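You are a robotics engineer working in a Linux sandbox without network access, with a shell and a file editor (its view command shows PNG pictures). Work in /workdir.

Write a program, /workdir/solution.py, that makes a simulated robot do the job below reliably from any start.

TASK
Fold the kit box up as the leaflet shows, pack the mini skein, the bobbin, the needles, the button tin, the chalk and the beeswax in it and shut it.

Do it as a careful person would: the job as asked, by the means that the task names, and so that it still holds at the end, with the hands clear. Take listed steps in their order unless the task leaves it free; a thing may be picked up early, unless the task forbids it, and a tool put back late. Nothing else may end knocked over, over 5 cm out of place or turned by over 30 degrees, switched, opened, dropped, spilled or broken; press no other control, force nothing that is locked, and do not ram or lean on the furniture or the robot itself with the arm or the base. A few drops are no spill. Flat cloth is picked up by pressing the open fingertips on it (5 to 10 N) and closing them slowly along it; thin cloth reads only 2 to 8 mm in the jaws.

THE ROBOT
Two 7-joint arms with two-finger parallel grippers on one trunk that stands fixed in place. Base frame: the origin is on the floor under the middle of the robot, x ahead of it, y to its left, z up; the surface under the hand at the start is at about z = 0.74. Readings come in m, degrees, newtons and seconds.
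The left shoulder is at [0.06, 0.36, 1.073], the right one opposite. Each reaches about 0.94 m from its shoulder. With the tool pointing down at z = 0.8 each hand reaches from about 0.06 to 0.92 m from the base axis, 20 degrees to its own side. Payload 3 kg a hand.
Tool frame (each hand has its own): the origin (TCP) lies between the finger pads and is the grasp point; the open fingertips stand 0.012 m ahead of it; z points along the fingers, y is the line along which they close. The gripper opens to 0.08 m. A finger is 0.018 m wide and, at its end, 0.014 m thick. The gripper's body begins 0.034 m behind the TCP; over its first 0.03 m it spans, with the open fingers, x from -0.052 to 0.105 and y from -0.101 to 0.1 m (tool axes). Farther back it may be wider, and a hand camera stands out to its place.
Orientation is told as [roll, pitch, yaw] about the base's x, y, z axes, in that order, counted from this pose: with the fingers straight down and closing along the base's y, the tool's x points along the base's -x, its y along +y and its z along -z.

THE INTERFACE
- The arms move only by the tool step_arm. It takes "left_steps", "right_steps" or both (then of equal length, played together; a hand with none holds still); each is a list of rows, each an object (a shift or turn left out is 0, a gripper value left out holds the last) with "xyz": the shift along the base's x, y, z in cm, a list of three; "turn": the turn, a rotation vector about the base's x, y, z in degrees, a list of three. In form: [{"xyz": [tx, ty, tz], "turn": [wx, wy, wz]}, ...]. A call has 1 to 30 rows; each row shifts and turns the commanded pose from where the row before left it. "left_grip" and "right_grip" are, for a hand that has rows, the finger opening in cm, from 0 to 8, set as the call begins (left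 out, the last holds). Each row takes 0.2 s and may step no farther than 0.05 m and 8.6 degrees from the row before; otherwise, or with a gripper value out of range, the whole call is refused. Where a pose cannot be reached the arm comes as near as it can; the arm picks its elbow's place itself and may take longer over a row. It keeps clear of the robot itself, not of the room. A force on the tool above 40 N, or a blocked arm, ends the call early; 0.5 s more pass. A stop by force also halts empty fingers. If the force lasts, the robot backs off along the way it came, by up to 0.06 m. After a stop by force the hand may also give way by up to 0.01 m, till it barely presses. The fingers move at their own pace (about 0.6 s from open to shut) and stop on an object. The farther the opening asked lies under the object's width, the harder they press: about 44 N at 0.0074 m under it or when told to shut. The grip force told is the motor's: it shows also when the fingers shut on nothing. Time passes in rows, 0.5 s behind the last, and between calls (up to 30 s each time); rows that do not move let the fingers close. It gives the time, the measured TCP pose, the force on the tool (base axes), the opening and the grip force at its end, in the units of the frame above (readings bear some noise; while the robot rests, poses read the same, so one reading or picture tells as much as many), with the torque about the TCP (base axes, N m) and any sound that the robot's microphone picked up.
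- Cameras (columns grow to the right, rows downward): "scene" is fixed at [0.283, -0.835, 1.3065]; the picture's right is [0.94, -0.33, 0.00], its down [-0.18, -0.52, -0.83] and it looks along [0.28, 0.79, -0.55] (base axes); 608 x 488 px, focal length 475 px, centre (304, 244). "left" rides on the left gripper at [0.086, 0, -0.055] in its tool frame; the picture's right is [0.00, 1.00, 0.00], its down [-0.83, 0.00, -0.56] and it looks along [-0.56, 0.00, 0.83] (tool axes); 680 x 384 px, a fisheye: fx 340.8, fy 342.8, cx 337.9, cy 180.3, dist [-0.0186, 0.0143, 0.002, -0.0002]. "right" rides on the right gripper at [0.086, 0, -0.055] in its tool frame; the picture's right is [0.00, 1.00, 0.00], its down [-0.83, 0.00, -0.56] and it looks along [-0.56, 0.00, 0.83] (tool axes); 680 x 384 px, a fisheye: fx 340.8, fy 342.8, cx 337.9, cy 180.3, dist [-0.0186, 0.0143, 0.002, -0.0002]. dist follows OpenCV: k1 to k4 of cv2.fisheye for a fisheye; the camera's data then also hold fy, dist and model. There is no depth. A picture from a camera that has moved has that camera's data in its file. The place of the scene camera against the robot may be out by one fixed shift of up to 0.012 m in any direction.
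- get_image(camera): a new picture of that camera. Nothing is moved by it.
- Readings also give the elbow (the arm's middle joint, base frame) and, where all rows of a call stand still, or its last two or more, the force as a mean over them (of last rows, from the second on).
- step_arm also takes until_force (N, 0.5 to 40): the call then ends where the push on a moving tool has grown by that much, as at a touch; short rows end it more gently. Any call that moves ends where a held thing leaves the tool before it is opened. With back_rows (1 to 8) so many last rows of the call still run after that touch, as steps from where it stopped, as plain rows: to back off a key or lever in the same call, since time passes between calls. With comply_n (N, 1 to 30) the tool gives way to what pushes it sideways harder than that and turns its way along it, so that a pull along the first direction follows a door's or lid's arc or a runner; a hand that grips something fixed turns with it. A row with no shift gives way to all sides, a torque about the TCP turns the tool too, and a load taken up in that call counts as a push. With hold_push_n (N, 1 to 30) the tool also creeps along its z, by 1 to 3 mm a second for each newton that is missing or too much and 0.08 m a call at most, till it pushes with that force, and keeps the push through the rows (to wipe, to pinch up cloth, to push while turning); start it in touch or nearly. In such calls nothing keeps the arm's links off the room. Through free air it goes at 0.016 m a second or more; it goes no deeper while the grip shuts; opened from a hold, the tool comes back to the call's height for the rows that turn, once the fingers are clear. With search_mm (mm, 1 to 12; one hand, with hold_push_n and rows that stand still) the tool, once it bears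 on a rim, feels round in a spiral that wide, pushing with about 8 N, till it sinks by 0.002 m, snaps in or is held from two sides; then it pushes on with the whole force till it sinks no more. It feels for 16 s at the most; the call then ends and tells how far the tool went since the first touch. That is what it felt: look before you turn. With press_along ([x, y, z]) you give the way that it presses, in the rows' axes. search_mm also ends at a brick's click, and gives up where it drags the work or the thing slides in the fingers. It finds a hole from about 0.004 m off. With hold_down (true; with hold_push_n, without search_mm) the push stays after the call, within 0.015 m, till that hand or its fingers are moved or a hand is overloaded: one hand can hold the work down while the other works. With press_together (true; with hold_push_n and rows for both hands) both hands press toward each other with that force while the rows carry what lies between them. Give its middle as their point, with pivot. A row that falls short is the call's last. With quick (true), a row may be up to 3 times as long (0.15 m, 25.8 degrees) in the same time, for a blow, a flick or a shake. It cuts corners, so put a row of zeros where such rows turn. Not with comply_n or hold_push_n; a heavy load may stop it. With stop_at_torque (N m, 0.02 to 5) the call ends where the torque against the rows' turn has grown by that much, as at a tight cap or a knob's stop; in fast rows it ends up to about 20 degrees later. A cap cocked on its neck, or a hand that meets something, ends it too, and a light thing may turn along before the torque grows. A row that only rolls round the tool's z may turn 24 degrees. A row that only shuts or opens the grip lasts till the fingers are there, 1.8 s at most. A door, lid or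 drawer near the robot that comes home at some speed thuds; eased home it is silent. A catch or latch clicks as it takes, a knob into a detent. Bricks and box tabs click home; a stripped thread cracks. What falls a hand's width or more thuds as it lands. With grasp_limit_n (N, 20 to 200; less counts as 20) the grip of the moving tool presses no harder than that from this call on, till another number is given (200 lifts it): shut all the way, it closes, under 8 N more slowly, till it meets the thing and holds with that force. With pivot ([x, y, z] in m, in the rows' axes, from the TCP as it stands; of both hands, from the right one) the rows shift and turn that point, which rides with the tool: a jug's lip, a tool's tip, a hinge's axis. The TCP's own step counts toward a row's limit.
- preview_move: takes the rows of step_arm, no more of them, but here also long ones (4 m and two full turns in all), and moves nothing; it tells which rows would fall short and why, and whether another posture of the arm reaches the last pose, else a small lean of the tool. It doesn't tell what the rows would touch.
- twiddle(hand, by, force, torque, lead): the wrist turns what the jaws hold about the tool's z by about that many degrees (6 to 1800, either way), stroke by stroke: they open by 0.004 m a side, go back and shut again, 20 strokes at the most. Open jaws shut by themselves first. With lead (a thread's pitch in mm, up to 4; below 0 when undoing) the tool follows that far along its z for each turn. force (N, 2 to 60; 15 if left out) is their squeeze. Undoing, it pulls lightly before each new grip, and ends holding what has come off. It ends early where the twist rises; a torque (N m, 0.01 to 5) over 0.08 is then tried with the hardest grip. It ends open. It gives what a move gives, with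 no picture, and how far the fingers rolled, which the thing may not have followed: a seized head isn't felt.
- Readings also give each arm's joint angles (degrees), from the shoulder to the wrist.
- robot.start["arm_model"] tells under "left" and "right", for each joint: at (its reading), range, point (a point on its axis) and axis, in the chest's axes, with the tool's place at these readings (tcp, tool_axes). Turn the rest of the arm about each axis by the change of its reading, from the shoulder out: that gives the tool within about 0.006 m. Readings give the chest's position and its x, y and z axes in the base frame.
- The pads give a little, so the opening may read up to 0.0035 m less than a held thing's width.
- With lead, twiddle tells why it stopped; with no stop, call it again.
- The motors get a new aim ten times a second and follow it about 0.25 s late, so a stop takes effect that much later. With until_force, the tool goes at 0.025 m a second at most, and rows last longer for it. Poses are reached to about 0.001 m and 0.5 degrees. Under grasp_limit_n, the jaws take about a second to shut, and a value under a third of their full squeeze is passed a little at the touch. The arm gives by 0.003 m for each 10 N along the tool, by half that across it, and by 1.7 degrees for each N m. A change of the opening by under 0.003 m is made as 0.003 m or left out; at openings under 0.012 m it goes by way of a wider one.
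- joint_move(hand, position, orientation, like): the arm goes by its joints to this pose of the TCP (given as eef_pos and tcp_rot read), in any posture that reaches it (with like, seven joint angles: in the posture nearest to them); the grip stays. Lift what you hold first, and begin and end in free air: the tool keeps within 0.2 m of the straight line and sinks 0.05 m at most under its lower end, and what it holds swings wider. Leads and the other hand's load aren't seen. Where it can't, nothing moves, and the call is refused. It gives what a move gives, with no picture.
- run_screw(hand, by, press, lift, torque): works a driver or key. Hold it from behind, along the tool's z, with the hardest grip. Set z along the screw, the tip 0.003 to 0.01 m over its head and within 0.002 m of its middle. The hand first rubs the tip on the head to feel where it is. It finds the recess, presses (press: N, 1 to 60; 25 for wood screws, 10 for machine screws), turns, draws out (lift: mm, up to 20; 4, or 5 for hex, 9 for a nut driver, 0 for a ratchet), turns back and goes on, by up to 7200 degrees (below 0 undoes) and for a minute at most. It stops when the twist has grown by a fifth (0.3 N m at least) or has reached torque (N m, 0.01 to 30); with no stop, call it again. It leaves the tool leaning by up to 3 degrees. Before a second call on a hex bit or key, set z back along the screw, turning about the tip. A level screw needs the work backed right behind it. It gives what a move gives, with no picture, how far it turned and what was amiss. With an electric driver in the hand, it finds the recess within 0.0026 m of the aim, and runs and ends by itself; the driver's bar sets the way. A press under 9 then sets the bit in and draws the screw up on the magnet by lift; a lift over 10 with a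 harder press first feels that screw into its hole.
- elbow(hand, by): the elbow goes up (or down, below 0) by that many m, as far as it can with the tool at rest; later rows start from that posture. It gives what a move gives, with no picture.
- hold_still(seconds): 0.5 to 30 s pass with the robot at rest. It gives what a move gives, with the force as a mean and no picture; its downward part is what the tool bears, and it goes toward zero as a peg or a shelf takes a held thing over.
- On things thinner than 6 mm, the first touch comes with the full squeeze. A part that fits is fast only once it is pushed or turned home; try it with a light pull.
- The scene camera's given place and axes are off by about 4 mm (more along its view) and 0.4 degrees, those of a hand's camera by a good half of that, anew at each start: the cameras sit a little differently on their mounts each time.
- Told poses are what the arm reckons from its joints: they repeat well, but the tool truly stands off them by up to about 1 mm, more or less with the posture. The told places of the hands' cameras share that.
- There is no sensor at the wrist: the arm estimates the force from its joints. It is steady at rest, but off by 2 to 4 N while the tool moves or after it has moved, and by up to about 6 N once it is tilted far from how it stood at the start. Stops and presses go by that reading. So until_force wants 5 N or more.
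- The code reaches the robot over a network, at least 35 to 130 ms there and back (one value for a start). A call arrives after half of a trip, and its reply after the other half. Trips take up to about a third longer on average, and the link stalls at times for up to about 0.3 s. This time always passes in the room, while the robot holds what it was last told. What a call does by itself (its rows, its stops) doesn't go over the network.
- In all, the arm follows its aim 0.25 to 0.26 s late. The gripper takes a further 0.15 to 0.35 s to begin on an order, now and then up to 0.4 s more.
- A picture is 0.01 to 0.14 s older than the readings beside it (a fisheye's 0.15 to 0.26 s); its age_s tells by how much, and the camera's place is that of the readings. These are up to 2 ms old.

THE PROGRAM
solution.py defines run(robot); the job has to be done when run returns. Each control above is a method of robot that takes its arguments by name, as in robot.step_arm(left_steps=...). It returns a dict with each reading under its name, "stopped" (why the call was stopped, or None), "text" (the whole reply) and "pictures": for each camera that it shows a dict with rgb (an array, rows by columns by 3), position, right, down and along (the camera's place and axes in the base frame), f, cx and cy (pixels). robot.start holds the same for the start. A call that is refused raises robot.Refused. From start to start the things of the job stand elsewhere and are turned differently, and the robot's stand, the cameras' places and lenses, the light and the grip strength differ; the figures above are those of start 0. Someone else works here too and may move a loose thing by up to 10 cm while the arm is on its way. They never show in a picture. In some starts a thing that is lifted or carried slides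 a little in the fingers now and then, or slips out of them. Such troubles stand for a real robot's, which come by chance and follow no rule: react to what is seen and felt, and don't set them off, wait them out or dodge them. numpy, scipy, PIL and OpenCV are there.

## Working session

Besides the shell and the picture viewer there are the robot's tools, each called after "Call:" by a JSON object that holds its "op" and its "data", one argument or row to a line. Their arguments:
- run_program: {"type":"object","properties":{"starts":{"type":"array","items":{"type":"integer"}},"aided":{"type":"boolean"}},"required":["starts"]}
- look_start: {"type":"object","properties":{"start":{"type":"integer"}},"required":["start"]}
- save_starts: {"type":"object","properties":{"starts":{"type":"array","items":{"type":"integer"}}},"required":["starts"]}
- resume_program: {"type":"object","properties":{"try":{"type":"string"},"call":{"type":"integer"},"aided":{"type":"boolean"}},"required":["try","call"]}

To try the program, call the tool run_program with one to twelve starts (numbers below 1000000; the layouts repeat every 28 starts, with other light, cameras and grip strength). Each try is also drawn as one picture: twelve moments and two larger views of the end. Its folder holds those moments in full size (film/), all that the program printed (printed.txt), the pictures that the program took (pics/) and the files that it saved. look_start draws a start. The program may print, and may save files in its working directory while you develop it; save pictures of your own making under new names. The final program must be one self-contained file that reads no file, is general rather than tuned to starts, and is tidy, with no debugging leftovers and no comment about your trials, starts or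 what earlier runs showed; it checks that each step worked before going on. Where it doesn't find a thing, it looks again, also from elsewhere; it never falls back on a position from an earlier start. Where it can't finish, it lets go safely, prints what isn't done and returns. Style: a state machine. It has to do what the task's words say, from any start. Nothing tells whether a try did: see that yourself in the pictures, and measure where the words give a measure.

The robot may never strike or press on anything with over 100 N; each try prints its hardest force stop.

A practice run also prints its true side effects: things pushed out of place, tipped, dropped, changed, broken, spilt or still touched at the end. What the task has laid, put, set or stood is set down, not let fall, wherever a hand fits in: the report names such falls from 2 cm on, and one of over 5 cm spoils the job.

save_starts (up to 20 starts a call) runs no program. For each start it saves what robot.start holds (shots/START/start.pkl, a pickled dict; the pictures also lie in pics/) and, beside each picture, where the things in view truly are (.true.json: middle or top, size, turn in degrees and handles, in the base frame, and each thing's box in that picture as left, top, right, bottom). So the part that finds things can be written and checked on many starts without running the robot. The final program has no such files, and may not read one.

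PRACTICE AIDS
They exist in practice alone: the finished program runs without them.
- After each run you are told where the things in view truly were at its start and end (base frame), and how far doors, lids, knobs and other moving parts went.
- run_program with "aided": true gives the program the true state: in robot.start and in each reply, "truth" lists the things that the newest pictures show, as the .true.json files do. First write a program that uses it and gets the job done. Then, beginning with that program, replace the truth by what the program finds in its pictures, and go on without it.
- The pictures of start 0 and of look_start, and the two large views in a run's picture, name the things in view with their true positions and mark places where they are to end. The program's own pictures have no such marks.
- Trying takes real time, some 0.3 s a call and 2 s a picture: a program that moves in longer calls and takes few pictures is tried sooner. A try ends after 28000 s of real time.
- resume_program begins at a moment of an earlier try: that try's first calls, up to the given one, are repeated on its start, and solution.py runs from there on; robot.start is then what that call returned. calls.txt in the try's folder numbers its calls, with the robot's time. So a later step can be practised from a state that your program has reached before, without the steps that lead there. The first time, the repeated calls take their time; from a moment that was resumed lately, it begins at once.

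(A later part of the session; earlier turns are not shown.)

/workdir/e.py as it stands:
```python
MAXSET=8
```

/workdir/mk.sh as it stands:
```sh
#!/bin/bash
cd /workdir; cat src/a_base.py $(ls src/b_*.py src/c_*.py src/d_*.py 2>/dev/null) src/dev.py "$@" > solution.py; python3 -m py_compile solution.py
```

Call:
{"op": "run_program", "data": {
  "starts": [180,181,186,191,192,193,194,195],
  "aided": true
}}

```text
start 180: the program ran to its end; ended at 1015 s after 474 calls; force stops 0; side effects: none; picture: runs/116_start180/film.png
truly, at the start (base frame, m): kit box middle [0.486, -0.038, 0.741], turned 178.0 degrees; mini skein middle [0.305, 0.254, 0.75], turned -19.0 degrees; kit box inside top [0.486, -0.04, 0.743], turned 178.0 degrees; bobbin middle [0.593, 0.265, 0.75], turned 10.0 degrees; needles middle [0.473, 0.249, 0.748], turned -179.0 degrees; button tin middle [0.401, 0.323, 0.749], turned -37.0 degrees; chalk middle [0.465, 0.413, 0.748], turned -27.0 degrees; beeswax middle [0.627, 0.35, 0.748], turned -91.0 degrees; kit box leaflet middle [0.797, -0.09, 0.873], turned -88.0 degrees; kit box left side middle [0.614, -0.042, 0.741], turned to 0.0 degrees (shut 90.0, open 0.0); kit box left front ear middle [0.618, 0.09, 0.741], turned to -0.0 degrees (shut 90.0, open 0.0); kit box left back ear middle [0.609, -0.175, 0.741], turned to 0.0 degrees (shut 90.0, open 0.0); kit box front wall middle [0.49, 0.095, 0.741], turned to -0.0 degrees (shut 90.0, open 0.0); kit box back wall middle [0.481, -0.171, 0.741], turned to -0.0 degrees (shut 90.0, open 0.0); kit box wall top middle [0.491, 0.125, 0.741], turned to -0.0 degrees (shut 90.0, open 0.0); kit box inner wall middle [0.492, 0.155, 0.741], turned to 0.0 degrees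 (shut 90.0, open 0.0)
truly, at the end (base frame, m): kit box middle [0.49, -0.221, 0.741], turned -179.0 degrees; mini skein middle [0.532, -0.291, 0.753], turned 0.0 degrees; kit box inside top [0.49, -0.223, 0.743], turned -179.0 degrees; needles middle [0.451, -0.276, 0.751], turned -179.0 degrees; button tin middle [0.452, -0.187, 0.752], turned -39.0 degrees; chalk middle [0.53, -0.2, 0.751], turned -180.0 degrees; kit box lid flap middle [0.489, -0.148, 0.912], turned to 38.5 degrees (shut 90.0, open 0.0); kit box wall top middle [0.488, -0.118, 0.795], turned to 86.4 degrees (shut 90.0, open 0.0); kit box front wall middle [0.488, -0.115, 0.768], turned to 89.5 degrees (shut 90.0, open 0.0); kit box lid middle [0.49, -0.252, 0.854], turned to 61.4 degrees (shut 90.0, open 0.0); kit box left lid wing middle [0.585, -0.236, 0.839], turned to 95.3 degrees (shut 90.0, open 0.0); kit box right lid wing middle [0.394, -0.238, 0.839], turned to 94.6 degrees (shut 90.0, open 0.0); kit box back wall middle [0.491, -0.331, 0.768], turned to 82.8 degrees (shut 90.0, open 0.0); kit box left back ear middle [0.563, -0.324, 0.768], turned to 89.2 degrees (shut 90.0, open 0.0); kit box right back ear middle [0.418, -0.326, 0.768], turned to 89.1 degrees (shut 90.0, open 0.0); kit box left side middle [0.591, -0.22, 0.768], turned to 89.6 degrees (shut 90.0, open 0.0)
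truly, parts that move: kit box left side turns from 90 (shut) to 0 (open) degrees: 0 at the start, 0 to 148 on the way, 89.6 at the end; kit box left front ear turns from 90 (shut) to 0 (open) degrees: -0 at the start, -27.8 to 159.6 on the way, 89.6 at the end; kit box left back ear turns from 90 (shut) to 0 (open) degrees: 0 at the start, -27.9 to 158.2 on the way, 89.2 at the end; kit box front wall turns from 90 (shut) to 0 (open) degrees: -0 at the start, -0 to 90.8 on the way, 89.5 at the end; kit box back wall turns from 90 (shut) to 0 (open) degrees: -0 at the start, -0.4 to 90.5 on the way, 82.8 at the end; kit box wall top turns from 90 (shut) to 0 (open) degrees: -0 at the start, -0 to 98 on the way, 86.4 at the end; kit box inner wall turns from 90 (shut) to 0 (open) degrees: 0 at the start, 0 to 108.8 on the way, 92.8 at the end; kit box right front ear turns from 90 (shut) to 0 (open) degrees: -0 at the start, -27.8 to 158.9 on the way, 89.6 at the end
Not done: shut the lid
END  | 0,-18 y1 LS=90 LFE=90 LBE=89 FW=90 BW=86 WT=86 IW=93 RFE=90 RBE=89 RS=90 RW=95 LID=61 FL=38 LW=95

start 181: the program ran to its end; ended at 798 s after 428 calls; force stops 1, the hardest at 40 N; side effects: none; picture: runs/116_start181/film.png
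truly, at the start (base frame, m): kit box middle [0.503, -0.154, 0.741], turned 173.0 degrees; mini skein middle [0.448, 0.413, 0.75], turned 97.0 degrees; kit box inside top [0.503, -0.156, 0.743], turned 173.0 degrees; bobbin middle [0.643, 0.28, 0.75], turned -174.0 degrees; needles middle [0.482, 0.185, 0.748], turned -105.0 degrees; button tin middle [0.347, 0.142, 0.749], turned -106.0 degrees; chalk middle [0.362, 0.317, 0.748], turned 24.0 degrees; beeswax middle [0.592, 0.397, 0.748], turned 46.0 degrees; kit box right front ear middle [0.393, -0.007, 0.741], turned to -0.0 degrees (shut 90.0, open 0.0); kit box right side middle [0.376, -0.138, 0.741], turned to 0.0 degrees (shut 90.0, open 0.0); kit box front wall middle [0.52, -0.022, 0.741], turned to -0.0 degrees (shut 90.0, open 0.0); kit box wall top middle [0.524, 0.007, 0.741], turned to -0.0 degrees (shut 90.0, open 0.0); kit box inner wall middle [0.528, 0.037, 0.741], turned to 0.0 degrees (shut 90.0, open 0.0); kit box right back ear middle [0.36, -0.27, 0.741], turned to 0.0 degrees (shut 90.0, open 0.0); kit box back wall middle [0.487, -0.287, 0.741], turned to -0.0 degrees (shut 90.0, open 0.0); kit box left front ear middle [0.647, -0.039, 0.741], turned to -0.0 degrees (shut 90.0, open 0.0)
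truly, at the end (base frame, m): kit box wall top middle [0.449, -0.028, 0.795], turned to 86.6 degrees (shut 90.0, open 0.0); kit box front wall middle [0.449, -0.025, 0.768], turned to 89.5 degrees (shut 90.0, open 0.0); kit box inner wall middle [0.449, -0.032, 0.769], turned to 92.6 degrees (shut 90.0, open 0.0); kit box lid middle [0.449, -0.139, 0.792], turned to 93.8 degrees (shut 90.0, open 0.0); kit box left side middle [0.55, -0.133, 0.768], turned to 89.7 degrees (shut 90.0, open 0.0); kit box right lid wing middle [0.353, -0.135, 0.771], turned to 94.9 degrees (shut 90.0, open 0.0); kit box right side middle [0.347, -0.131, 0.768], turned to 89.6 degrees (shut 90.0, open 0.0); kit box back wall middle [0.448, -0.24, 0.768], turned to 87.7 degrees (shut 90.0, open 0.0); kit box leaflet middle [0.779, -0.077, 0.873], turned -81.0 degrees
truly, parts that move: kit box right front ear turns from 90 (shut) to 0 (open) degrees: -0 at the start, -26.5 to 159 on the way, 89.6 at the end; kit box right side turns from 90 (shut) to 0 (open) degrees: 0 at the start, 0 to 147.2 on the way, 89.6 at the end; kit box front wall turns from 90 (shut) to 0 (open) degrees: -0 at the start, -0 to 90.7 on the way, 89.5 at the end; kit box wall top turns from 90 (shut) to 0 (open) degrees: -0 at the start, -0 to 98.1 on the way, 86.6 at the end; kit box inner wall turns from 90 (shut) to 0 (open) degrees: 0 at the start, 0 to 109.2 on the way, 92.6 at the end; kit box right back ear turns from 90 (shut) to 0 (open) degrees: 0 at the start, -26.9 to 160.6 on the way, 89.5 at the end; kit box back wall turns from 90 (shut) to 0 (open) degrees: -0 at the start, -0.4 to 90.5 on the way, 87.7 at the end; kit box left front ear turns from 90 (shut) to 0 (open) degrees: -0 at the start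, -27.4 to 158.8 on the way, 89.6 at the end
Setback while trying to fold the side walls up: stopped in row 3 (left hand): the force on the tool passed its limit at 40 N (the readings are from after the stop); the commanded pose is now the measured one
Setback while trying to pack the things: the thing is not squarely in the jaws
The box is folded, packed and shut.
END  | -0,1 y0 RFE=90 RS=90 FW=90 WT=87 IW=93 RBE=90 BW=88 LFE=90 RW=95 LS=90 FL=86 LID=94 LW=96 LBE=90

start 186: the program ran to its end; ended at 786 s after 393 calls; force stops 1, the hardest at 40 N; side effects: none; picture: runs/116_start186/film.png
truly, at the start (base frame, m): kit box middle [0.464, -0.003, 0.741], turned 172.0 degrees; mini skein middle [0.528, 0.267, 0.75], turned 24.0 degrees; kit box inside top [0.464, -0.005, 0.743], turned 172.0 degrees; bobbin middle [0.305, 0.244, 0.75], turned 66.0 degrees; needles middle [0.429, 0.327, 0.748], turned -67.0 degrees; button tin middle [0.345, 0.39, 0.749], turned 2.0 degrees; chalk middle [0.572, 0.404, 0.748], turned 1.0 degrees; beeswax middle [0.636, 0.256, 0.748], turned -100.0 degrees; kit box left side middle [0.591, -0.022, 0.741], turned to 0.0 degrees (shut 90.0, open 0.0); kit box leaflet middle [0.796, 0.004, 0.873], turned -95.0 degrees; kit box left back ear middle [0.572, -0.153, 0.741], turned to 0.0 degrees (shut 90.0, open 0.0); kit box left front ear middle [0.61, 0.11, 0.741], turned to -0.0 degrees (shut 90.0, open 0.0); kit box back wall middle [0.445, -0.135, 0.741], turned to -0.0 degrees (shut 90.0, open 0.0); kit box front wall middle [0.483, 0.129, 0.741], turned to -0.0 degrees (shut 90.0, open 0.0); kit box wall top middle [0.488, 0.158, 0.741], turned to -0.0 degrees (shut 90.0, open 0.0); kit box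 right side middle [0.337, 0.015, 0.741], turned to 0.0 degrees (shut 90.0, open 0.0)
truly, at the end (base frame, m): kit box wall top middle [0.475, -0.005, 0.795], turned to 86.6 degrees (shut 90.0, open 0.0); kit box front wall middle [0.475, -0.002, 0.768], turned to 89.5 degrees (shut 90.0, open 0.0); kit box inner wall middle [0.475, -0.009, 0.769], turned to 92.6 degrees (shut 90.0, open 0.0); kit box lid middle [0.475, -0.115, 0.793], turned to 93.4 degrees (shut 90.0, open 0.0); kit box right lid wing middle [0.38, -0.112, 0.771], turned to 95.1 degrees (shut 90.0, open 0.0); kit box left side middle [0.577, -0.108, 0.768], turned to 89.9 degrees (shut 90.0, open 0.0); kit box right side middle [0.374, -0.108, 0.768], turned to 89.8 degrees (shut 90.0, open 0.0); kit box back wall middle [0.476, -0.216, 0.768], turned to 87.7 degrees (shut 90.0, open 0.0); kit box leaflet middle [0.796, 0.004, 0.873], turned -95.0 degrees; drilled block middle [0.395, -0.785, 0.752], turned -90.0 degrees
truly, parts that move: kit box left side turns from 90 (shut) to 0 (open) degrees: 0 at the start, -0.1 to 147.8 on the way, 89.9 at the end; kit box left back ear turns from 90 (shut) to 0 (open) degrees: 0 at the start, -27.8 to 157.3 on the way, 89.5 at the end; kit box left front ear turns from 90 (shut) to 0 (open) degrees: -0 at the start, -27.8 to 159.8 on the way, 89.6 at the end; kit box back wall turns from 90 (shut) to 0 (open) degrees: -0 at the start, -0.6 to 90.5 on the way, 87.7 at the end; kit box front wall turns from 90 (shut) to 0 (open) degrees: -0 at the start, -0 to 90.8 on the way, 89.5 at the end; kit box wall top turns from 90 (shut) to 0 (open) degrees: -0 at the start, -0 to 97.9 on the way, 86.6 at the end; kit box right side turns from 90 (shut)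 to 0 (open) degrees: 0 at the start, 0 to 146.8 on the way, 89.8 at the end; kit box inner wall turns from 90 (shut) to 0 (open) degrees: 0 at the start, 0 to 108.3 on the way, 92.6 at the end
Setback while trying to fold the back wall and the lid's flap: stopped in row 8 (right hand): the force on the tool passed its limit at 40 N (the readings are from after the stop); the commanded pose is now the measured one
The box is folded, packed and shut.
END  | -2,1 y0 LS=90 LBE=90 LFE=90 BW=88 FW=90 WT=87 RS=90 IW=93 RFE=90 RBE=90 RW=95 LID=93 FL=86 LW=96

start 191: the program ran to its end; ended at 730 s after 384 calls; force stops 0; side effects: none; picture: runs/116_start191/film.png
truly, at the start (base frame, m): kit box middle [0.535, -0.03, 0.741], turned 167.0 degrees; mini skein middle [0.723, 0.301, 0.75], turned -145.0 degrees; kit box inside top [0.534, -0.032, 0.743], turned 167.0 degrees; bobbin middle [0.551, 0.266, 0.75], turned -128.0 degrees; needles middle [0.802, 0.282, 0.748], turned 24.0 degrees; button tin middle [0.433, 0.227, 0.749], turned 158.0 degrees; chalk middle [0.69, 0.203, 0.748], turned -132.0 degrees; beeswax middle [0.612, 0.264, 0.748], turned -93.0 degrees; kit box back wall middle [0.506, -0.16, 0.741], turned to -0.0 degrees (shut 90.0, open 0.0); kit box right side middle [0.41, -0.002, 0.741], turned to 0.0 degrees (shut 90.0, open 0.0); kit box left side middle [0.66, -0.058, 0.741], turned to 0.0 degrees (shut 90.0, open 0.0); kit box right back ear middle [0.381, -0.132, 0.741], turned to 0.0 degrees (shut 90.0, open 0.0); kit box front wall middle [0.564, 0.1, 0.741], turned to -0.0 degrees (shut 90.0, open 0.0); kit box left back ear middle [0.631, -0.188, 0.741], turned to 0.0 degrees (shut 90.0, open 0.0); kit box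 wall top middle [0.571, 0.129, 0.741], turned to -0.0 degrees (shut 90.0, open 0.0); kit box right front ear middle [0.439, 0.127, 0.741], turned to -0.0 degrees (shut 90.0, open 0.0)
truly, at the end (base frame, m): kit box wall top middle [0.517, -0.006, 0.795], turned to 86.3 degrees (shut 90.0, open 0.0); kit box front wall middle [0.517, -0.003, 0.768], turned to 89.5 degrees (shut 90.0, open 0.0); kit box inner wall middle [0.517, -0.01, 0.769], turned to 92.9 degrees (shut 90.0, open 0.0); kit box lid middle [0.518, -0.117, 0.791], turned to 94.1 degrees (shut 90.0, open 0.0); kit box left side middle [0.619, -0.109, 0.768], turned to 89.8 degrees (shut 90.0, open 0.0); kit box right side middle [0.416, -0.11, 0.768], turned to 89.8 degrees (shut 90.0, open 0.0); kit box back wall middle [0.518, -0.217, 0.768], turned to 87.8 degrees (shut 90.0, open 0.0); kit box leaflet middle [0.881, -0.107, 0.873], turned -82.0 degrees
truly, parts that move: kit box back wall turns from 90 (shut) to 0 (open) degrees: -0 at the start, -0.7 to 90.5 on the way, 87.8 at the end; kit box right side turns from 90 (shut) to 0 (open) degrees: 0 at the start, 0 to 148 on the way, 89.8 at the end; kit box left side turns from 90 (shut) to 0 (open) degrees: 0 at the start, -0.1 to 147.4 on the way, 89.8 at the end; kit box right back ear turns from 90 (shut) to 0 (open) degrees: 0 at the start, -27.9 to 159.5 on the way, 89.5 at the end; kit box front wall turns from 90 (shut) to 0 (open) degrees: -0 at the start, -0 to 90.8 on the way, 89.5 at the end; kit box left back ear turns from 90 (shut) to 0 (open) degrees: 0 at the start, -27.9 to 157.4 on the way, 89.5 at the end; kit box wall top turns from 90 (shut) to 0 (open) degrees: -0 at the start, -0 to 98 on the way, 86.3 at the end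; kit box right front ear turns from 90 (shut) to 0 (open) degrees: -0 at the start, -27.8 to 159.5 on the way, 89.6 at the end
The box is folded, packed and shut.
END  | 0,-1 y-0 BW=88 RS=90 LS=90 RBE=90 FW=90 LBE=90 WT=86 RFE=90 RW=96 LID=94 FL=86 IW=93 LFE=90 LW=96

start 192: the program ran to its end; ended at 831 s after 419 calls; force stops 1, the hardest at 40 N; side effects: none; picture: runs/116_start192/film.png
truly, at the start (base frame, m): kit box middle [0.449, 0.038, 0.741], turned -177.0 degrees; mini skein middle [0.5, 0.329, 0.75], turned -112.0 degrees; kit box inside top [0.449, 0.036, 0.743], turned -177.0 degrees; bobbin middle [0.285, 0.255, 0.75], turned -25.0 degrees; needles middle [0.49, 0.413, 0.748], turned -105.0 degrees; button tin middle [0.362, 0.356, 0.749], turned -148.0 degrees; chalk middle [0.639, 0.312, 0.748], turned 98.0 degrees; beeswax middle [0.472, 0.505, 0.748], turned -56.0 degrees; kit box left side middle [0.577, 0.044, 0.741], turned to 0.0 degrees (shut 90.0, open 0.0); kit box back wall middle [0.456, -0.095, 0.741], turned to -0.0 degrees (shut 90.0, open 0.0); kit box front wall middle [0.443, 0.171, 0.741], turned to -0.0 degrees (shut 90.0, open 0.0); kit box left back ear middle [0.584, -0.088, 0.741], turned to 0.0 degrees (shut 90.0, open 0.0); kit box right side middle [0.321, 0.032, 0.741], turned to 0.0 degrees (shut 90.0, open 0.0); kit box left front ear middle [0.571, 0.177, 0.741], turned to -0.0 degrees (shut 90.0, open 0.0); kit box wall top middle [0.441, 0.201, 0.741], turned to -0.0 degrees (shut 90.0, open 0.0); kit box leaflet middle [0.773, 0.033, 0.873], turned -89.0 degrees
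truly, at the end (base frame, m): kit box middle [0.466, -0.107, 0.741], turned 180.0 degrees; kit box wall top middle [0.466, -0.004, 0.795], turned to 86.9 degrees (shut 90.0, open 0.0); kit box front wall middle [0.466, 0.0, 0.768], turned to 89.5 degrees (shut 90.0, open 0.0); kit box inner wall middle [0.466, -0.008, 0.769], turned to 92.3 degrees (shut 90.0, open 0.0); kit box lid middle [0.466, -0.114, 0.791], turned to 94.1 degrees (shut 90.0, open 0.0); kit box left side middle [0.568, -0.108, 0.768], turned to 89.7 degrees (shut 90.0, open 0.0); kit box right lid wing middle [0.371, -0.111, 0.77], turned to 95.9 degrees (shut 90.0, open 0.0); kit box right side middle [0.364, -0.107, 0.768], turned to 89.6 degrees (shut 90.0, open 0.0); kit box back wall middle [0.465, -0.215, 0.768], turned to 87.8 degrees (shut 90.0, open 0.0); kit box leaflet middle [0.777, 0.033, 0.873], turned -89.0 degrees
truly, parts that move: kit box left side turns from 90 (shut) to 0 (open) degrees: 0 at the start, 0 to 147.5 on the way, 89.7 at the end; kit box back wall turns from 90 (shut) to 0 (open) degrees: -0 at the start, -0.5 to 90.5 on the way, 87.8 at the end; kit box front wall turns from 90 (shut) to 0 (open) degrees: -0 at the start, -0 to 90.8 on the way, 89.5 at the end; kit box left back ear turns from 90 (shut) to 0 (open) degrees: 0 at the start, -27.8 to 158.6 on the way, 89.7 at the end; kit box right side turns from 90 (shut) to 0 (open) degrees: 0 at the start, 0 to 147.2 on the way, 89.6 at the end; kit box left front ear turns from 90 (shut) to 0 (open) degrees: -0 at the start, -27.8 to 157.9 on the way, 89.6 at the end; kit box wall top turns from 90 (shut) to 0 (open) degrees: -0 at the start, -0 to 98 on the way, 86.9 at the end; kit box right back ear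 turns from 90 (shut) to 0 (open) degrees: 0 at the start, -26.9 to 159.7 on the way, 89.8 at the end
Setback while trying to lay the flat box where the hands can work on it: stopped in row 16 (left hand): the force on the tool passed its limit at 40 N (the readings are from after the stop); the commanded pose is now the measured one
Setback while trying to fold the side walls up: the edge slipped off the pad
The box is folded, packed and shut.
END  | -1,0 y0 LS=90 BW=88 FW=90 LBE=90 RS=90 LFE=90 WT=87 RBE=90 RW=96 RFE=90 IW=92 LID=94 FL=86 LW=96

start 193: the program ran to its end; ended at 771 s after 402 calls; force stops 0; side effects: none; picture: runs/116_start193/film.png
truly, at the start (base frame, m): kit box middle [0.549, -0.07, 0.741], turned 165.0 degrees; mini skein middle [0.564, 0.227, 0.75], turned -119.0 degrees; kit box inside top [0.548, -0.071, 0.743], turned 165.0 degrees; bobbin middle [0.676, 0.189, 0.75], turned 175.0 degrees; needles middle [0.423, 0.205, 0.748], turned -175.0 degrees; button tin middle [0.493, 0.368, 0.749], turned 17.0 degrees; chalk middle [0.569, 0.376, 0.748], turned 39.0 degrees; beeswax middle [0.478, 0.201, 0.748], turned 122.0 degrees; kit box left side middle [0.673, -0.102, 0.741], turned to 0.0 degrees (shut 90.0, open 0.0); kit box left back ear middle [0.639, -0.23, 0.741], turned to 0.0 degrees (shut 90.0, open 0.0); kit box back wall middle [0.515, -0.198, 0.741], turned to -0.0 degrees (shut 90.0, open 0.0); kit box left front ear middle [0.706, 0.026, 0.741], turned to -0.0 degrees (shut 90.0, open 0.0); kit box front wall middle [0.583, 0.059, 0.741], turned to -0.0 degrees (shut 90.0, open 0.0); kit box left lid wing middle [0.595, -0.356, 0.741], turned to 0.0 degrees (shut 90.0, open 0.0); kit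 box wall top middle [0.591, 0.088, 0.741], turned to -0.0 degrees (shut 90.0, open 0.0); kit box right side middle [0.425, -0.037, 0.741], turned to 0.0 degrees (shut 90.0, open 0.0)
truly, at the end (base frame, m): kit box middle [0.517, -0.112, 0.741], turned -180.0 degrees; kit box wall top middle [0.517, -0.008, 0.795], turned to 86.8 degrees (shut 90.0, open 0.0); kit box front wall middle [0.517, -0.005, 0.768], turned to 89.5 degrees (shut 90.0, open 0.0); kit box inner wall middle [0.517, -0.012, 0.769], turned to 92.4 degrees (shut 90.0, open 0.0); kit box lid middle [0.517, -0.119, 0.792], turned to 93.7 degrees (shut 90.0, open 0.0); kit box right lid wing middle [0.422, -0.116, 0.771], turned to 95.1 degrees (shut 90.0, open 0.0); kit box left side middle [0.619, -0.111, 0.768], turned to 89.6 degrees (shut 90.0, open 0.0); kit box right side middle [0.415, -0.112, 0.768], turned to 89.7 degrees (shut 90.0, open 0.0); kit box back wall middle [0.517, -0.219, 0.768], turned to 87.7 degrees (shut 90.0, open 0.0); kit box leaflet middle [0.936, 0.003, 0.873], turned -88.0 degrees
truly, parts that move: kit box left side turns from 90 (shut) to 0 (open) degrees: 0 at the start, 0 to 148 on the way, 89.6 at the end; kit box left back ear turns from 90 (shut) to 0 (open) degrees: 0 at the start, -28 to 158.1 on the way, 89.5 at the end; kit box back wall turns from 90 (shut) to 0 (open) degrees: -0 at the start, -0.5 to 90.5 on the way, 87.7 at the end; kit box left front ear turns from 90 (shut) to 0 (open) degrees: -0 at the start, -27.8 to 159.6 on the way, 89.6 at the end; kit box front wall turns from 90 (shut) to 0 (open) degrees: -0 at the start, -0 to 90.7 on the way, 89.5 at the end; kit box left lid wing turns from 90 (shut) to 0 (open) degrees: 0 at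 the start, -0.9 to 164.3 on the way, 95.7 at the end; kit box wall top turns from 90 (shut) to 0 (open) degrees: -0 at the start, -0.1 to 97.7 on the way, 86.8 at the end; kit box right side turns from 90 (shut) to 0 (open) degrees: 0 at the start, 0 to 147 on the way, 89.7 at the end
Setback while trying to pack the things: stopped in row 4 (left hand): the force on the tool changed by as much as was asked; the commanded pose now lies on the row's line, as far along as the tool got
The box is folded, packed and shut.
END  | -1,0 y-0 LS=90 LBE=90 BW=88 LFE=90 FW=90 LW=96 WT=87 RS=90 RBE=90 RW=95 LID=94 RFE=90 IW=92 FL=86

start 194: the program ran to its end; ended at 749 s after 396 calls; force stops 0; side effects: none; picture: runs/116_start194/film.png
truly, at the start (base frame, m): kit box middle [0.454, -0.079, 0.741], turned -168.0 degrees; mini skein middle [0.541, 0.215, 0.75], turned -103.0 degrees; kit box inside top [0.455, -0.08, 0.743], turned -168.0 degrees; bobbin middle [0.437, 0.364, 0.75], turned 9.0 degrees; needles middle [0.336, 0.238, 0.748], turned 169.0 degrees; button tin middle [0.334, 0.326, 0.749], turned 171.0 degrees; chalk middle [0.527, 0.308, 0.748], turned 89.0 degrees; beeswax middle [0.671, 0.344, 0.748], turned 146.0 degrees; kit box left side middle [0.579, -0.051, 0.741], turned to 0.0 degrees (shut 90.0, open 0.0); kit box left front ear middle [0.551, 0.078, 0.741], turned to -0.0 degrees (shut 90.0, open 0.0); kit box leaflet middle [0.767, 0.072, 0.873], turned -86.0 degrees; kit box front wall middle [0.426, 0.051, 0.741], turned to -0.0 degrees (shut 90.0, open 0.0); kit box left back ear middle [0.608, -0.181, 0.741], turned to 0.0 degrees (shut 90.0, open 0.0); kit box wall top middle [0.419, 0.081, 0.741], turned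 to -0.0 degrees (shut 90.0, open 0.0); kit box back wall middle [0.483, -0.209, 0.741], turned to -0.0 degrees (shut 90.0, open 0.0); kit box inner wall middle [0.413, 0.109, 0.741], turned to 0.0 degrees (shut 90.0, open 0.0)
truly, at the end (base frame, m): kit box wall top middle [0.459, -0.004, 0.795], turned to 86.5 degrees (shut 90.0, open 0.0); kit box front wall middle [0.459, -0.001, 0.768], turned to 89.5 degrees (shut 90.0, open 0.0); kit box inner wall middle [0.459, -0.008, 0.769], turned to 92.7 degrees (shut 90.0, open 0.0); kit box lid middle [0.459, -0.115, 0.792], turned to 93.8 degrees (shut 90.0, open 0.0); kit box right lid wing middle [0.364, -0.112, 0.771], turned to 95.5 degrees (shut 90.0, open 0.0); kit box right side middle [0.358, -0.108, 0.768], turned to 89.6 degrees (shut 90.0, open 0.0); kit box left side middle [0.561, -0.108, 0.768], turned to 89.9 degrees (shut 90.0, open 0.0); kit box back wall middle [0.46, -0.216, 0.768], turned to 87.7 degrees (shut 90.0, open 0.0); kit box leaflet middle [0.767, 0.072, 0.873], turned -86.0 degrees
truly, parts that move: kit box left side turns from 90 (shut) to 0 (open) degrees: 0 at the start, 0 to 146.2 on the way, 89.9 at the end; kit box left front ear turns from 90 (shut) to 0 (open) degrees: -0 at the start, -24.1 to 156.3 on the way, 89.6 at the end; kit box front wall turns from 90 (shut) to 0 (open) degrees: -0 at the start, -1 to 90.8 on the way, 89.5 at the end; kit box left back ear turns from 90 (shut) to 0 (open) degrees: 0 at the start, -24.5 to 159.4 on the way, 89.5 at the end; kit box wall top turns from 90 (shut) to 0 (open) degrees: -0 at the start, -0.2 to 98 on the way, 86.5 at the end; kit box back wall turns from 90 (shut) to 0 (open) degrees: -0 at the start, -0.7 to 90.5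 on the way, 87.7 at the end; kit box inner wall turns from 90 (shut) to 0 (open) degrees: 0 at the start, -0.1 to 108.8 on the way, 92.7 at the end; kit box right side turns from 90 (shut) to 0 (open) degrees: 0 at the start, 0 to 146.3 on the way, 89.6 at the end
The box is folded, packed and shut.
END  | 0,-0 y0 LS=90 LFE=90 FW=90 LBE=90 WT=86 BW=88 IW=93 RS=90 RBE=90 RFE=90 RW=96 FL=86 LID=94 LW=95

start 195: the program ran to its end; ended at 843 s after 444 calls; force stops 2, the hardest at 40 N; side effects: none; picture: runs/116_start195/film.png
truly, at the start (base frame, m): kit box middle [0.506, -0.125, 0.741], turned 167.0 degrees; mini skein middle [0.549, 0.172, 0.75], turned 115.0 degrees; kit box inside top [0.506, -0.127, 0.743], turned 167.0 degrees; bobbin middle [0.393, 0.387, 0.75], turned -99.0 degrees; needles middle [0.541, 0.363, 0.748], turned -139.0 degrees; button tin middle [0.346, 0.453, 0.749], turned -157.0 degrees; chalk middle [0.382, 0.273, 0.748], turned 135.0 degrees; beeswax middle [0.399, 0.169, 0.748], turned 170.0 degrees; kit box front wall middle [0.537, 0.005, 0.741], turned to -0.0 degrees (shut 90.0, open 0.0); kit box wall top middle [0.544, 0.034, 0.741], turned to -0.0 degrees (shut 90.0, open 0.0); kit box inner wall middle [0.551, 0.062, 0.741], turned to 0.0 degrees (shut 90.0, open 0.0); kit box right front ear middle [0.412, 0.033, 0.741], turned to -0.0 degrees (shut 90.0, open 0.0); kit box left front ear middle [0.661, -0.026, 0.741], turned to -0.0 degrees (shut 90.0, open 0.0); kit box right side middle [0.382, -0.096, 0.741], turned to 0.0 degrees (shut 90.0, open 0.0); kit box left side middle [0.631, -0.155, 0.741], turned to 0.0 degrees (shut 90.0, open 0.0); kit box leaflet middle [0.842, -0.022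, 0.873], turned -92.0 degrees
truly, at the end (base frame, m): kit box wall top middle [0.499, -0.004, 0.795], turned to 86.5 degrees (shut 90.0, open 0.0); kit box front wall middle [0.499, -0.001, 0.768], turned to 89.5 degrees (shut 90.0, open 0.0); kit box inner wall middle [0.499, -0.008, 0.769], turned to 92.7 degrees (shut 90.0, open 0.0); kit box lid middle [0.499, -0.115, 0.792], turned to 93.4 degrees (shut 90.0, open 0.0); kit box right lid wing middle [0.404, -0.112, 0.771], turned to 96.2 degrees (shut 90.0, open 0.0); kit box left side middle [0.601, -0.108, 0.768], turned to 89.6 degrees (shut 90.0, open 0.0); kit box right side middle [0.397, -0.108, 0.768], turned to 89.6 degrees (shut 90.0, open 0.0); kit box back wall middle [0.499, -0.216, 0.768], turned to 87.7 degrees (shut 90.0, open 0.0); cot spindle middle [0.47, -0.768, 0.806], turned 180.0 degrees; kit box leaflet middle [0.842, -0.022, 0.873], turned -92.0 degrees; drilled block middle [0.445, -0.835, 0.752], turned -90.0 degrees
truly, parts that move: kit box front wall turns from 90 (shut) to 0 (open) degrees: -0 at the start, -1 to 90.7 on the way, 89.5 at the end; kit box wall top turns from 90 (shut) to 0 (open) degrees: -0 at the start, -0.2 to 98 on the way, 86.5 at the end; kit box inner wall turns from 90 (shut) to 0 (open) degrees: 0 at the start, -0.1 to 108.7 on the way, 92.7 at the end; kit box right front ear turns from 90 (shut) to 0 (open) degrees: -0 at the start, -26 to 158.2 on the way, 89.6 at the end; kit box left front ear turns from 90 (shut) to 0 (open) degrees: -0 at the start, -25 to 158.5 on the way, 89.6 at the end; kit box right side turns from 90 (shut) to 0 (open) degrees: 0 at the start, -0.1 to 147 on the way, 89.6 at the end; kit box left side turns from 90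 (shut) to 0 (open) degrees: 0 at the start, -0.1 to 146.6 on the way, 89.6 at the end; kit box right back ear turns from 90 (shut) to 0 (open) degrees: 0 at the start, -26.4 to 159.8 on the way, 89.5 at the end
Setback while trying to lay the flat box where the hands can work on it: stopped in row 11 (right hand): the force on the tool passed its limit at 40 N (the readings are from after the stop); the commanded pose is now the measured one
Setback while trying to fold the side walls up: the edge slipped off the pad
Setback while trying to fold the side walls up: stopped in row 8 (right hand): the force on the tool passed its limit at 40 N (the readings are from after the stop); the commanded pose is now the measured one
Setback while trying to pack the things: the thing is not squarely in the jaws
The box is folded, packed and shut.
END  | -0,-0 y0 FW=90 WT=86 IW=93 RFE=90 LFE=90 RS=90 LS=90 RBE=90 BW=88 RW=96 LID=93 FL=86 LW=96 LBE=90
```

```bash
cd /workdir; grep -n "===" runs/116_start180/log.txt | tail -22 | tr '\n' ' '; echo; awk '/=== shut/{f=1} f' runs/116_start180/log.txt | head -62 | cut -c1-230; grep -n "raise_lid" runs/116_start180/log.txt | tail -4| cut -c1-200
```

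```text
142:=== fold_back_ears #143 169:=== fold_back_ears #170 174:=== fold_lid #175 191:=== fold_lid #194 197:=== fold_wings #200 216:=== fold_wings #219 236:=== fold_wings #239 249:=== pack #253 265:=== pack #268 282:=== pack #284 298:=== pack #299 314:=== pack #314 331:=== pack #330 348:=== pack #346 355:=== shut #355 364:=== shut #364 378:=== shut #378 393:=== shut #394 408:=== shut #410 423:=== shut #426 438:=== shut #442 453:=== shut #458 
=== shut #355
652s #356 go_home L 0,200,200 F1,0,-0 s0 R 1,-340,200 F-1,1,1 s-0 | -0,0 y-0 
   == track 0.3s #358 (0.486,-0.111,0.1) q=1.00 err 0.3,-0.4,0.1 RS=91/90 LS=90/90 RFE=91/90 LFE=92/90 RBE=91/92 LBE=89/90 FW=86/90 WT=87/87 IW=92/92 BW=1/2 LID=-1/-2 RW=97/96 LW=96/96 FL=49/47
657s #359 stand_lid R -0,-372,27 F-1,1,1 s-0 L 1,115,40 F2,2,1 s17 | -0,-1 y-0 
658s #360 stand_lid R -0,-363,27 F-2,-2,2 w2.6g39 s-0 | 1,0 y-0 FL=90
663s #361 stand_lid R -0,-90,277 F-0,-2,0 w2.6g39 s-0 | 1,-1 y-0 LID=10 FL=38
674s #362 stand_lid L 0,115,41 F3,2,2 s17 R -0,-90,277 F-0,-2,1 w2.6g39 s-0 | 1,-1 y-0 
676s #363 stand_lid R -0,-303,192 F-1,-2,3 w2.6g39 s0 | 1,-1 y-0 LID=1 FL=50
681s #364 stand_lid R -0,-340,200 F0,0,0 w49.9g0 s-2 L 0,200,201 F1,0,-1 s0 | 1,-2 y-0 LID=-1 FL=49
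=== shut #364
683s #365 go_home L 1,199,201 F0,0,-1 s0 R -0,-340,200 F-0,0,-0 s-2 | 1,-2 y-0 
   == track 0.3s #367 (0.488,-0.113,0.0) q=0.97 err 0.9,-0.4,0.0 RS=91/90 LS=91/90 RFE=91/90 LFE=92/90 RBE=91/92 LBE=89/90 FW=86/90 WT=87/87 IW=92/92 BW=31/2 LID=0/-1 RW=98/96 LW=98/96 FL=21/49
687s #368 sweep_lid_ R -1,-332,93 F0,1,0 s5 L -0,115,40 F4,0,2 s16 | -1,-1 y-0 LID=0 FL=50
692s #369 sweep_lid_ R 0,-117,109 F-2,2,1 s0 | -1,-1 y-0 BW=86 IW=93 LID=6
698s #370 sweep_lid_ R 0,-62,89 F-0,-2,2 s1 | -1,-1 y-0 LBE=91 BW=90 LID=57
701s #371 tuck_flap L 1,135,122 F1,0,0 s2 R -0,-54,74 F-2,1,3 s1 | -1,1 y-0 LID=72 FL=49
705s #372 tuck_flap L 0,94,99 F2,4,0 s3 | -1,-8 y-0 LBE=89 BW=86 LID=78 FL=62
708s #373 tuck_flap L 0,101,66 F2,1,1 s4 R -0,-51,63 F-0,1,2 s0 | -1,-13 y-0 BW=90 LID=85 FL=49
710s #374 tuck_flap L 1,200,201 F0,0,0 s-0 | -1,-13 y-0 LBE=90 RBE=90 LID=86
712s #375 press_lid_ R -0,-51,60 F-4,0,13 s0 | -1,-13 y-0 LID=87
723s #376 press_lid_ L 0,200,200 F0,1,1 s-0 R 1,-51,60 F-3,0,13 s0 | 0,-13 y-0 
724s #377 press_lid_ R -0,-50,70 F0,1,0 s0 | -1,-12 y-0 LID=79
727s #378 press_lid_ R -0,-340,200 F-1,1,1 s-3 | -1,-12 y-0 LID=54 FL=38
=== shut #378
728s #379 go_home L 0,200,201 F-0,0,-0 s-0 R -0,-340,200 F-1,1,1 s-3 | -1,-12 y-0 
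   == track 0.3s #381 (0.488,-0.126,0.0) q=0.96 err 0.6,-0.8,0.0 RS=91/90 LS=91/90 RFE=91/90 LFE=92/90 RBE=91/90 LBE=89/90 FW=87/90 WT=87/87 IW=92/93 BW=41/90 LID=67/54 RW=99/96 LW=99/96 FL=88/38
731s #382 shove_lid_ R -0,-350,56 F-2,2,1 s12 L 0,116,40 F2,0,0 s11 | -1,-1 y-0 BW=50
735s #383 shove_lid_ R 0,-150,55 F-1,1,-0 s5 | -1,-1 y-0 LBE=89
743s #385 shove_lid_ R 0,-95,66 F-2,-1,3 s3 | 0,-0 y-0 BW=86 RBE=93 LID=66
746s #386 shove_lid_ R 0,-61,88 F-1,-0,-1 s4 | 0,-1 y-0 BW=84 LID=67 FL=39
748s #387 tuck_flap L -0,135,122 F1,1,0 s0 R 0,-54,74 F-1,-0,1 s4 | 0,-1 y-0 BW=86 RBE=89 LID=77
752s #388 tuck_flap L 0,93,99 F1,2,1 s2 | 0,-10 y-0 RW=95 LID=79 FL=52
756s #389 tuck_flap L 1,101,66 F2,1,0 s6 R 0,-52,63 F-1,1,2 s4 | 0,-13 y-0 BW=87 LID=88 FL=49
757s #390 tuck_flap L 0,200,200 F1,0,-0 s-0 | 0,-13 y-0 LBE=90 BW=88 RBE=90 LID=87
760s #391 press_lid_ R 0,-50,60 F-4,0,13 s4 | 0,-13 y-0 BW=89 LID=88
770s #392 press_lid_ L 0,200,200 F0,1,-0 s-0 R 1,-50,60 F-3,1,12 s4 | 0,-13 y-0 BW=90
772s #393 press_lid_ R 0,-51,71 F-0,-1,1 s4 | 0,-13 y-0 BW=88 LID=81
774s #394 press_lid_ R -1,-340,201 F-1,0,-0 s-6 | 0,-13 y-0 LID=59 FL=38
=== shut #394
776s #395 go_home L 0,199,200 F-0,-0,0 s-0 R -0,-340,200 F-0,0,-0 s-6 | 0,-13 y-0 
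   == track 0.3s #397 (0.488,-0.140,0.2) q=0.97 err 0.3,-0.6,0.2 RS=91/90 LS=92/90 RFE=91/90 LFE=92/90 RBE=91/90 LBE=89/90 FW=87/90 WT=86/87 IW=92/93 BW=53/88 LID=91/59 RW=100/95 LW=100/96 FL=88/38
779s #398 shove_lid_ R 1,-350,56 F-2,2,0 s20 L -0,115,40 F2,1,1 s16 | -0,-1 y-0 WT=86
783s #399 shove_lid_ R 1,-150,56 F-0,1,1 s10 | -0,-1 y-0 LBE=89 BW=82 RBE=89
791s #401 shove_lid_ R 1,-94,67 F1,-1,3 s9 | -0,-0 y-0 BW=85 LID=67
794s #402 shove_lid_ R 1,-62,89 F-0,-0,1 s7 | -0,-0 y-0 BW=84 LID=66
796s #403 tuck_flap L -0,135,122 F1,0,1 s1 R 1,-54,75 F-1,1,2 s8 | -0,-0 y-0 BW=86 LID=76 FL=39
800s #404 tuck_flap L -1,94,99 F2,1,2 s2 | -0,-11 y-0 LID=78 FL=54
804s #405 tuck_flap L -0,101,66 F2,-0,0 s7 R 1,-52,64 F-1,1,2 s9 | -0,-14 y1 BW=87 LID=87 FL=49
806s #406 tuck_flap L 0,200,200 F1,0,-0 s-0 | -0,-14 y-0 LBE=90 BW=88 RBE=90
808s #407 press_lid_ R 1,-50,61 F-4,2,11 s9 | -0,-14 y1 BW=89 LID=89
818s #408 press_lid_ L -0,200,200 F0,-0,-0 s-0 R 2,-50,61 F-3,1,11 s9 | -0,-14 y1 
820s #409 press_lid_ R 1,-51,71 F-1,-1,-1 s8 | -0,-14 y1 BW=87 LID=81
822s #410 press_lid_ R 1,-340,201 F-0,0,1 s-9 | -0,-14 y1 LID=61 FL=38
=== shut #410
824s #411 go_home L 0,200,200 F-0,-1,0 s-0 R 1,-340,201 F-1,0,1 s-9 | -0,-14 y1 
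   == track 0.3s #413 (0.489,-0.154,0.5) q=0.98 err 0.9,-0.2,-0.5 RS=90/90 LS=91/90 RFE=91/90 LFE=92/90 RBE=91/90 LBE=89/90 FW=87/90 WT=86/86 IW=92/93 BW=54/87 LID=91/61 RW=102/95 LW=102/96 FL=88/38
827s #414 shove_lid_ R 1,-350,57 F-1,1,1 s27 L 0,116,40 F3,0,1 s18 | -1,-1 y-0 
830s #415 shove_lid_ R 2,-150,57 F-1,1,0 s16 | -1,-1 y-0 LBE=89 BW=82 RBE=89
839s #417 shove_lid_ R 2,-95,68 F-0,-0,3 s14 | -1,-1 y-0 BW=84 LID=66
842s #418 shove_lid_ R 2,-62,90 F-0,-0,1 s12 | -1,-1 y-0 
844s #419 tuck_flap L -0,135,121 F2,1,-0 s2 R 2,-55,76 F-1,0,2 s14 | -1,-1 y1 BW=86 LID=76 FL=39 LW=95
848s #420 tuck_flap L -1,94,99 F1,2,0 s2 | -1,-12 y1 LID=78 FL=53
185:355s #188 raise_lid R 50,-98,286 F-1,-1,0 w40.1g0 s-1 | 0,1 y-0 LID=12 FL=2
186:357s #189 raise_lid R 51,-107,283 F-2,-0,-0 w2.6g38 s-0 | -1,2 y-0 LID=10 FL=-2
187:366s #191 raise_lid R 50,-359,27 F-1,-1,4 w2.6g39 s-0 | -1,2 y-0 LID=-1 FL=94
188:368s #192 raise_lid R 50,-361,137 F-1,-0,-1 s-1 | 0,1 y-0 FL=48
```

```bash
cd /workdir; for s in 181 186 191 192 193 194 195; do echo "## $s"; grep "tuck_flap" runs/116_start$s/log.txt | cut -c1-200; grep -B1 -m1 "tuck_flap" runs/116_start$s/log.txt | head -1| cut -c1-200;  grep "== track" runs/116_start$s/log.txt | tail -2 | head -1 | grep -o "err.*" | sed 's/RS=.*BW/BW/'; done
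```

```text
## 181
771s #418 tuck_flap L 0,135,123 F2,1,0 s2 R -1,-54,75 F-2,2,3 s0 | -1,2 y0 WT=87 FL=49 LID=71
775s #419 tuck_flap L 1,97,99 F1,10,-0 s3 | -0,1 y0 RBE=90 BW=86 FL=97 LID=75 LBE=90
778s #420 tuck_flap L 1,102,66 F3,4,0 s5 R -0,-52,65 F-3,-2,9 s-0 | -0,1 y0 BW=87 FL=98 LID=84
780s #421 tuck_flap L 1,200,201 F-0,-1,-1 s0 | -0,1 y0 RBE=89 LID=86 LBE=89
768s #417 sweep_lid_ R -1,-62,89 F-0,1,0 s0 | -0,1 y0 BW=90 LID=56 LBE=91
err 0.5,-1.0,-0.3 BW=29/0 LID=3/2 RW=97/95 LW=97/96 FL=48/49
## 186
757s #383 tuck_flap L -1,135,123 F1,1,1 s1 R 1,-54,75 F-0,-1,2 s1 | -2,3 y-0 LID=70 FL=51
761s #384 tuck_flap L 0,97,99 F2,7,0 s2 | -2,3 y-0 LBE=90 BW=89 LID=71 FL=107
764s #385 tuck_flap L -0,103,66 F2,5,-1 s4 R 1,-52,65 F0,-5,8 s1 | -2,3 y-0 BW=90 LID=80 FL=106
767s #386 tuck_flap L -0,199,200 F0,0,-0 s-0 | -2,3 y-0 BW=89 LID=83
755s #382 sweep_lid_ R 1,-62,89 F1,-3,3 s1 | -1,1 y-0 LBE=91 BW=90 LID=56
err 1.4,-0.7,0.1 BW=30/2 LID=1/-1 RW=97/95 LW=98/96 FL=20/51
## 191
701s #374 tuck_flap L 1,135,123 F1,-0,2 s2 R 0,-55,75 F-1,2,0 s4 | -1,1 y-0 RBE=91 LID=71 FL=49
705s #375 tuck_flap L -0,95,99 F1,4,1 s3 | -1,1 y-0 BW=89 FL=106
708s #376 tuck_flap L -0,102,66 F-0,3,1 s4 R 1,-52,66 F-2,-2,7 s4 | -0,1 y-0 BW=90 LID=80 FL=105
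710s #377 tuck_flap L -0,199,201 F3,1,2 s-1 | -0,1 y-0 BW=88 LID=85
699s #373 sweep_lid_ R 1,-62,90 F-1,0,0 s4 | -1,0 y-0 BW=90 LID=56
err 0.1,-0.3,0.4 BW=30/0 LID=1/2 RW=98/96 LW=97/96 FL=23/49
## 192
802s #409 tuck_flap L 0,135,123 F-0,-1,0 s1 R -1,-54,75 F0,0,5 s0 | -1,3 y0 LID=70 FL=49
806s #410 tuck_flap L 1,96,98 F1,5,0 s3 | -0,3 y0 BW=89 LID=71 FL=107
809s #411 tuck_flap L 0,102,66 F-0,2,-3 s6 R -1,-53,65 F-1,-3,9 s0 | -0,3 y0 BW=88 LID=82 FL=104
811s #412 tuck_flap L -0,201,200 F0,0,-0 s0 | -0,4 y0 LID=85
799s #408 sweep_lid_ R -1,-62,89 F1,-3,3 s1 | -0,2 y0 BW=90 LID=56
err 0.4,0.4,-0.3 BW=26/1 LID=2/-1 RW=97/96 LW=98/96 FL=48/49
## 193
743s #392 tuck_flap L -0,136,123 F0,2,1 s2 R 1,-54,75 F-0,-1,2 s1 | -2,3 y-0 LID=71 FL=48
747s #393 tuck_flap L -0,98,99 F1,8,2 s3 | -2,0 y-0 LBE=89 BW=86 RBE=89 LID=76 FL=91
750s #394 tuck_flap L 0,102,67 F-0,1,1 s4 R 1,-51,64 F-0,-1,5 s1 | -2,-2 y-0 BW=87 LID=86
752s #395 tuck_flap L -1,201,200 F1,-0,1 s-1 | -2,-1 y-0 RW=95
741s #391 sweep_lid_ R 1,-62,89 F-2,-4,2 s1 | -2,1 y-0 LBE=91 BW=90 LID=56
err 0.6,-0.0,0.2 BW=29/2 LID=2/-1 RW=97/96 LW=99/96 FL=17/49
## 194
722s #386 tuck_flap L -0,135,123 F0,-1,-0 s1 R 0,-54,74 F2,1,3 s0 | 0,3 y-0 FL=49 LID=71
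726s #387 tuck_flap L 1,96,99 F2,4,-1 s2 | 0,3 y-0 BW=89 FL=108 LID=72
729s #388 tuck_flap L -0,103,66 F1,2,-1 s6 R 1,-52,65 F-1,-4,8 s0 | 1,2 y-0 BW=90 FL=107 LID=80
731s #389 tuck_flap L -0,200,200 F1,-1,-1 s0 | 0,3 y-0 BW=89 LID=84
720s #385 sweep_lid_ R 1,-62,88 F1,-3,2 s1 | 0,1 y-0 BW=90 LID=57
err -0.5,0.4,0.0 BW=31/0 LID=1/1 RW=98/96 LW=96/95 FL=46/49
## 195
814s #434 tuck_flap L 0,136,122 F-3,1,0 s2 R -0,-54,75 F-1,-2,3 s0 | -0,3 y0 WT=87 LID=70 FL=49
818s #435 tuck_flap L 1,96,99 F-0,6,0 s3 | -0,2 y0 BW=88 LID=71 FL=107
822s #436 tuck_flap L -0,102,65 F-1,4,-1 s4 R 0,-52,66 F-2,-4,8 s0 | -0,2 y0 LID=82 FL=105
824s #437 tuck_flap L 0,200,201 F-1,-0,-1 s-1 | -1,3 y0 BW=87 LID=85
812s #433 sweep_lid_ R 0,-62,90 F1,-3,3 s1 | -0,1 y0 BW=90 LID=56
err 0.0,-0.3,-0.0 BW=30/2 LID=-0/-1 RW=100/97 LW=99/96 FL=22/49
```

```bash
cd /workdir; cat res.py; ls runs/116_start180/*.pkl | tail -8; sed -n 360,366p runs/116_start180/calls.txt
```

```text
# usage: res.py runs/X/state_NNN_name.pkl [extra python lines] -> e.py, builds solution
import sys,zlib,base64,re,os
f=sys.argv[1]; n,name=re.match(r'state_(\d+)_(\w+)\.pkl',os.path.basename(f)).groups()
open('/workdir/e.py','w').write(f"RESUME=({name!r},{base64.b64encode(zlib.compress(open(f,'rb').read()))!r},{int(n)})\n"+'\n'.join(sys.argv[2:])+'\n')
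os.system('/workdir/mk.sh e.py'); print('resume at call',int(n))
runs/116_start180/state_355_shut.pkl
runs/116_start180/state_364_shut.pkl
runs/116_start180/state_378_shut.pkl
runs/116_start180/state_394_shut.pkl
runs/116_start180/state_410_shut.pkl
runs/116_start180/state_426_shut.pkl
runs/116_start180/state_442_shut.pkl
runs/116_start180/state_458_shut.pkl
360 658.5 s step_arm
361 663.1 s step_arm
362 673.7 s hold_still
363 676.5 s step_arm
364 681.4 s step_arm
365 683.2 s step_arm
366 683.2 s get_image
```

```bash
cd /workdir; python3 res.py runs/116_start180/state_364_shut.pkl '
def shut(j):
    a=j.arms; angles=j.eyes.find_box(*SHUT); slope=angles["back wall"]+angles["lid"]; a.pic("scene")
    under = lid_finger(slope - 4, 0, LID)
    a.move({RIGHT: [shifted(under, dv=-0.08, dz=0.17), shifted(under, dv=-0.07), under], LEFT: barring()}, dict.fromkeys(HANDS, 0))
    a.move({RIGHT: [lid_finger(wall, 3, LID - 0.02) for wall in np.linspace(slope, 85, 7)] + [lid_finger(88, 3, reach) for reach in (0.16, 0.1, 0.055,0.01)]}, step=0.02)
    a.pic("scene")
    a.move({RIGHT:[lid_finger(89,0,-0.012)]*2},step=0.01)
    for lean in (30,25,20,15,10,5,0):
        a.move({RIGHT:[lid_finger(90,0,-0.012,lean)]*3},step=0.003,tag=f"lean{lean}")
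    a.pic("scene")
    for r in (-0.015,-0.018,-0.021,-0.024):
        a.move({RIGHT:[lid_finger(90,0,r,0)]*3},step=0.003,tag=f"r{r}")
        if a.A["LID"]>58: break
    a.pic("scene")
    raise Stop
Job.shut=shut
'
```

```text
resume at call 364
```

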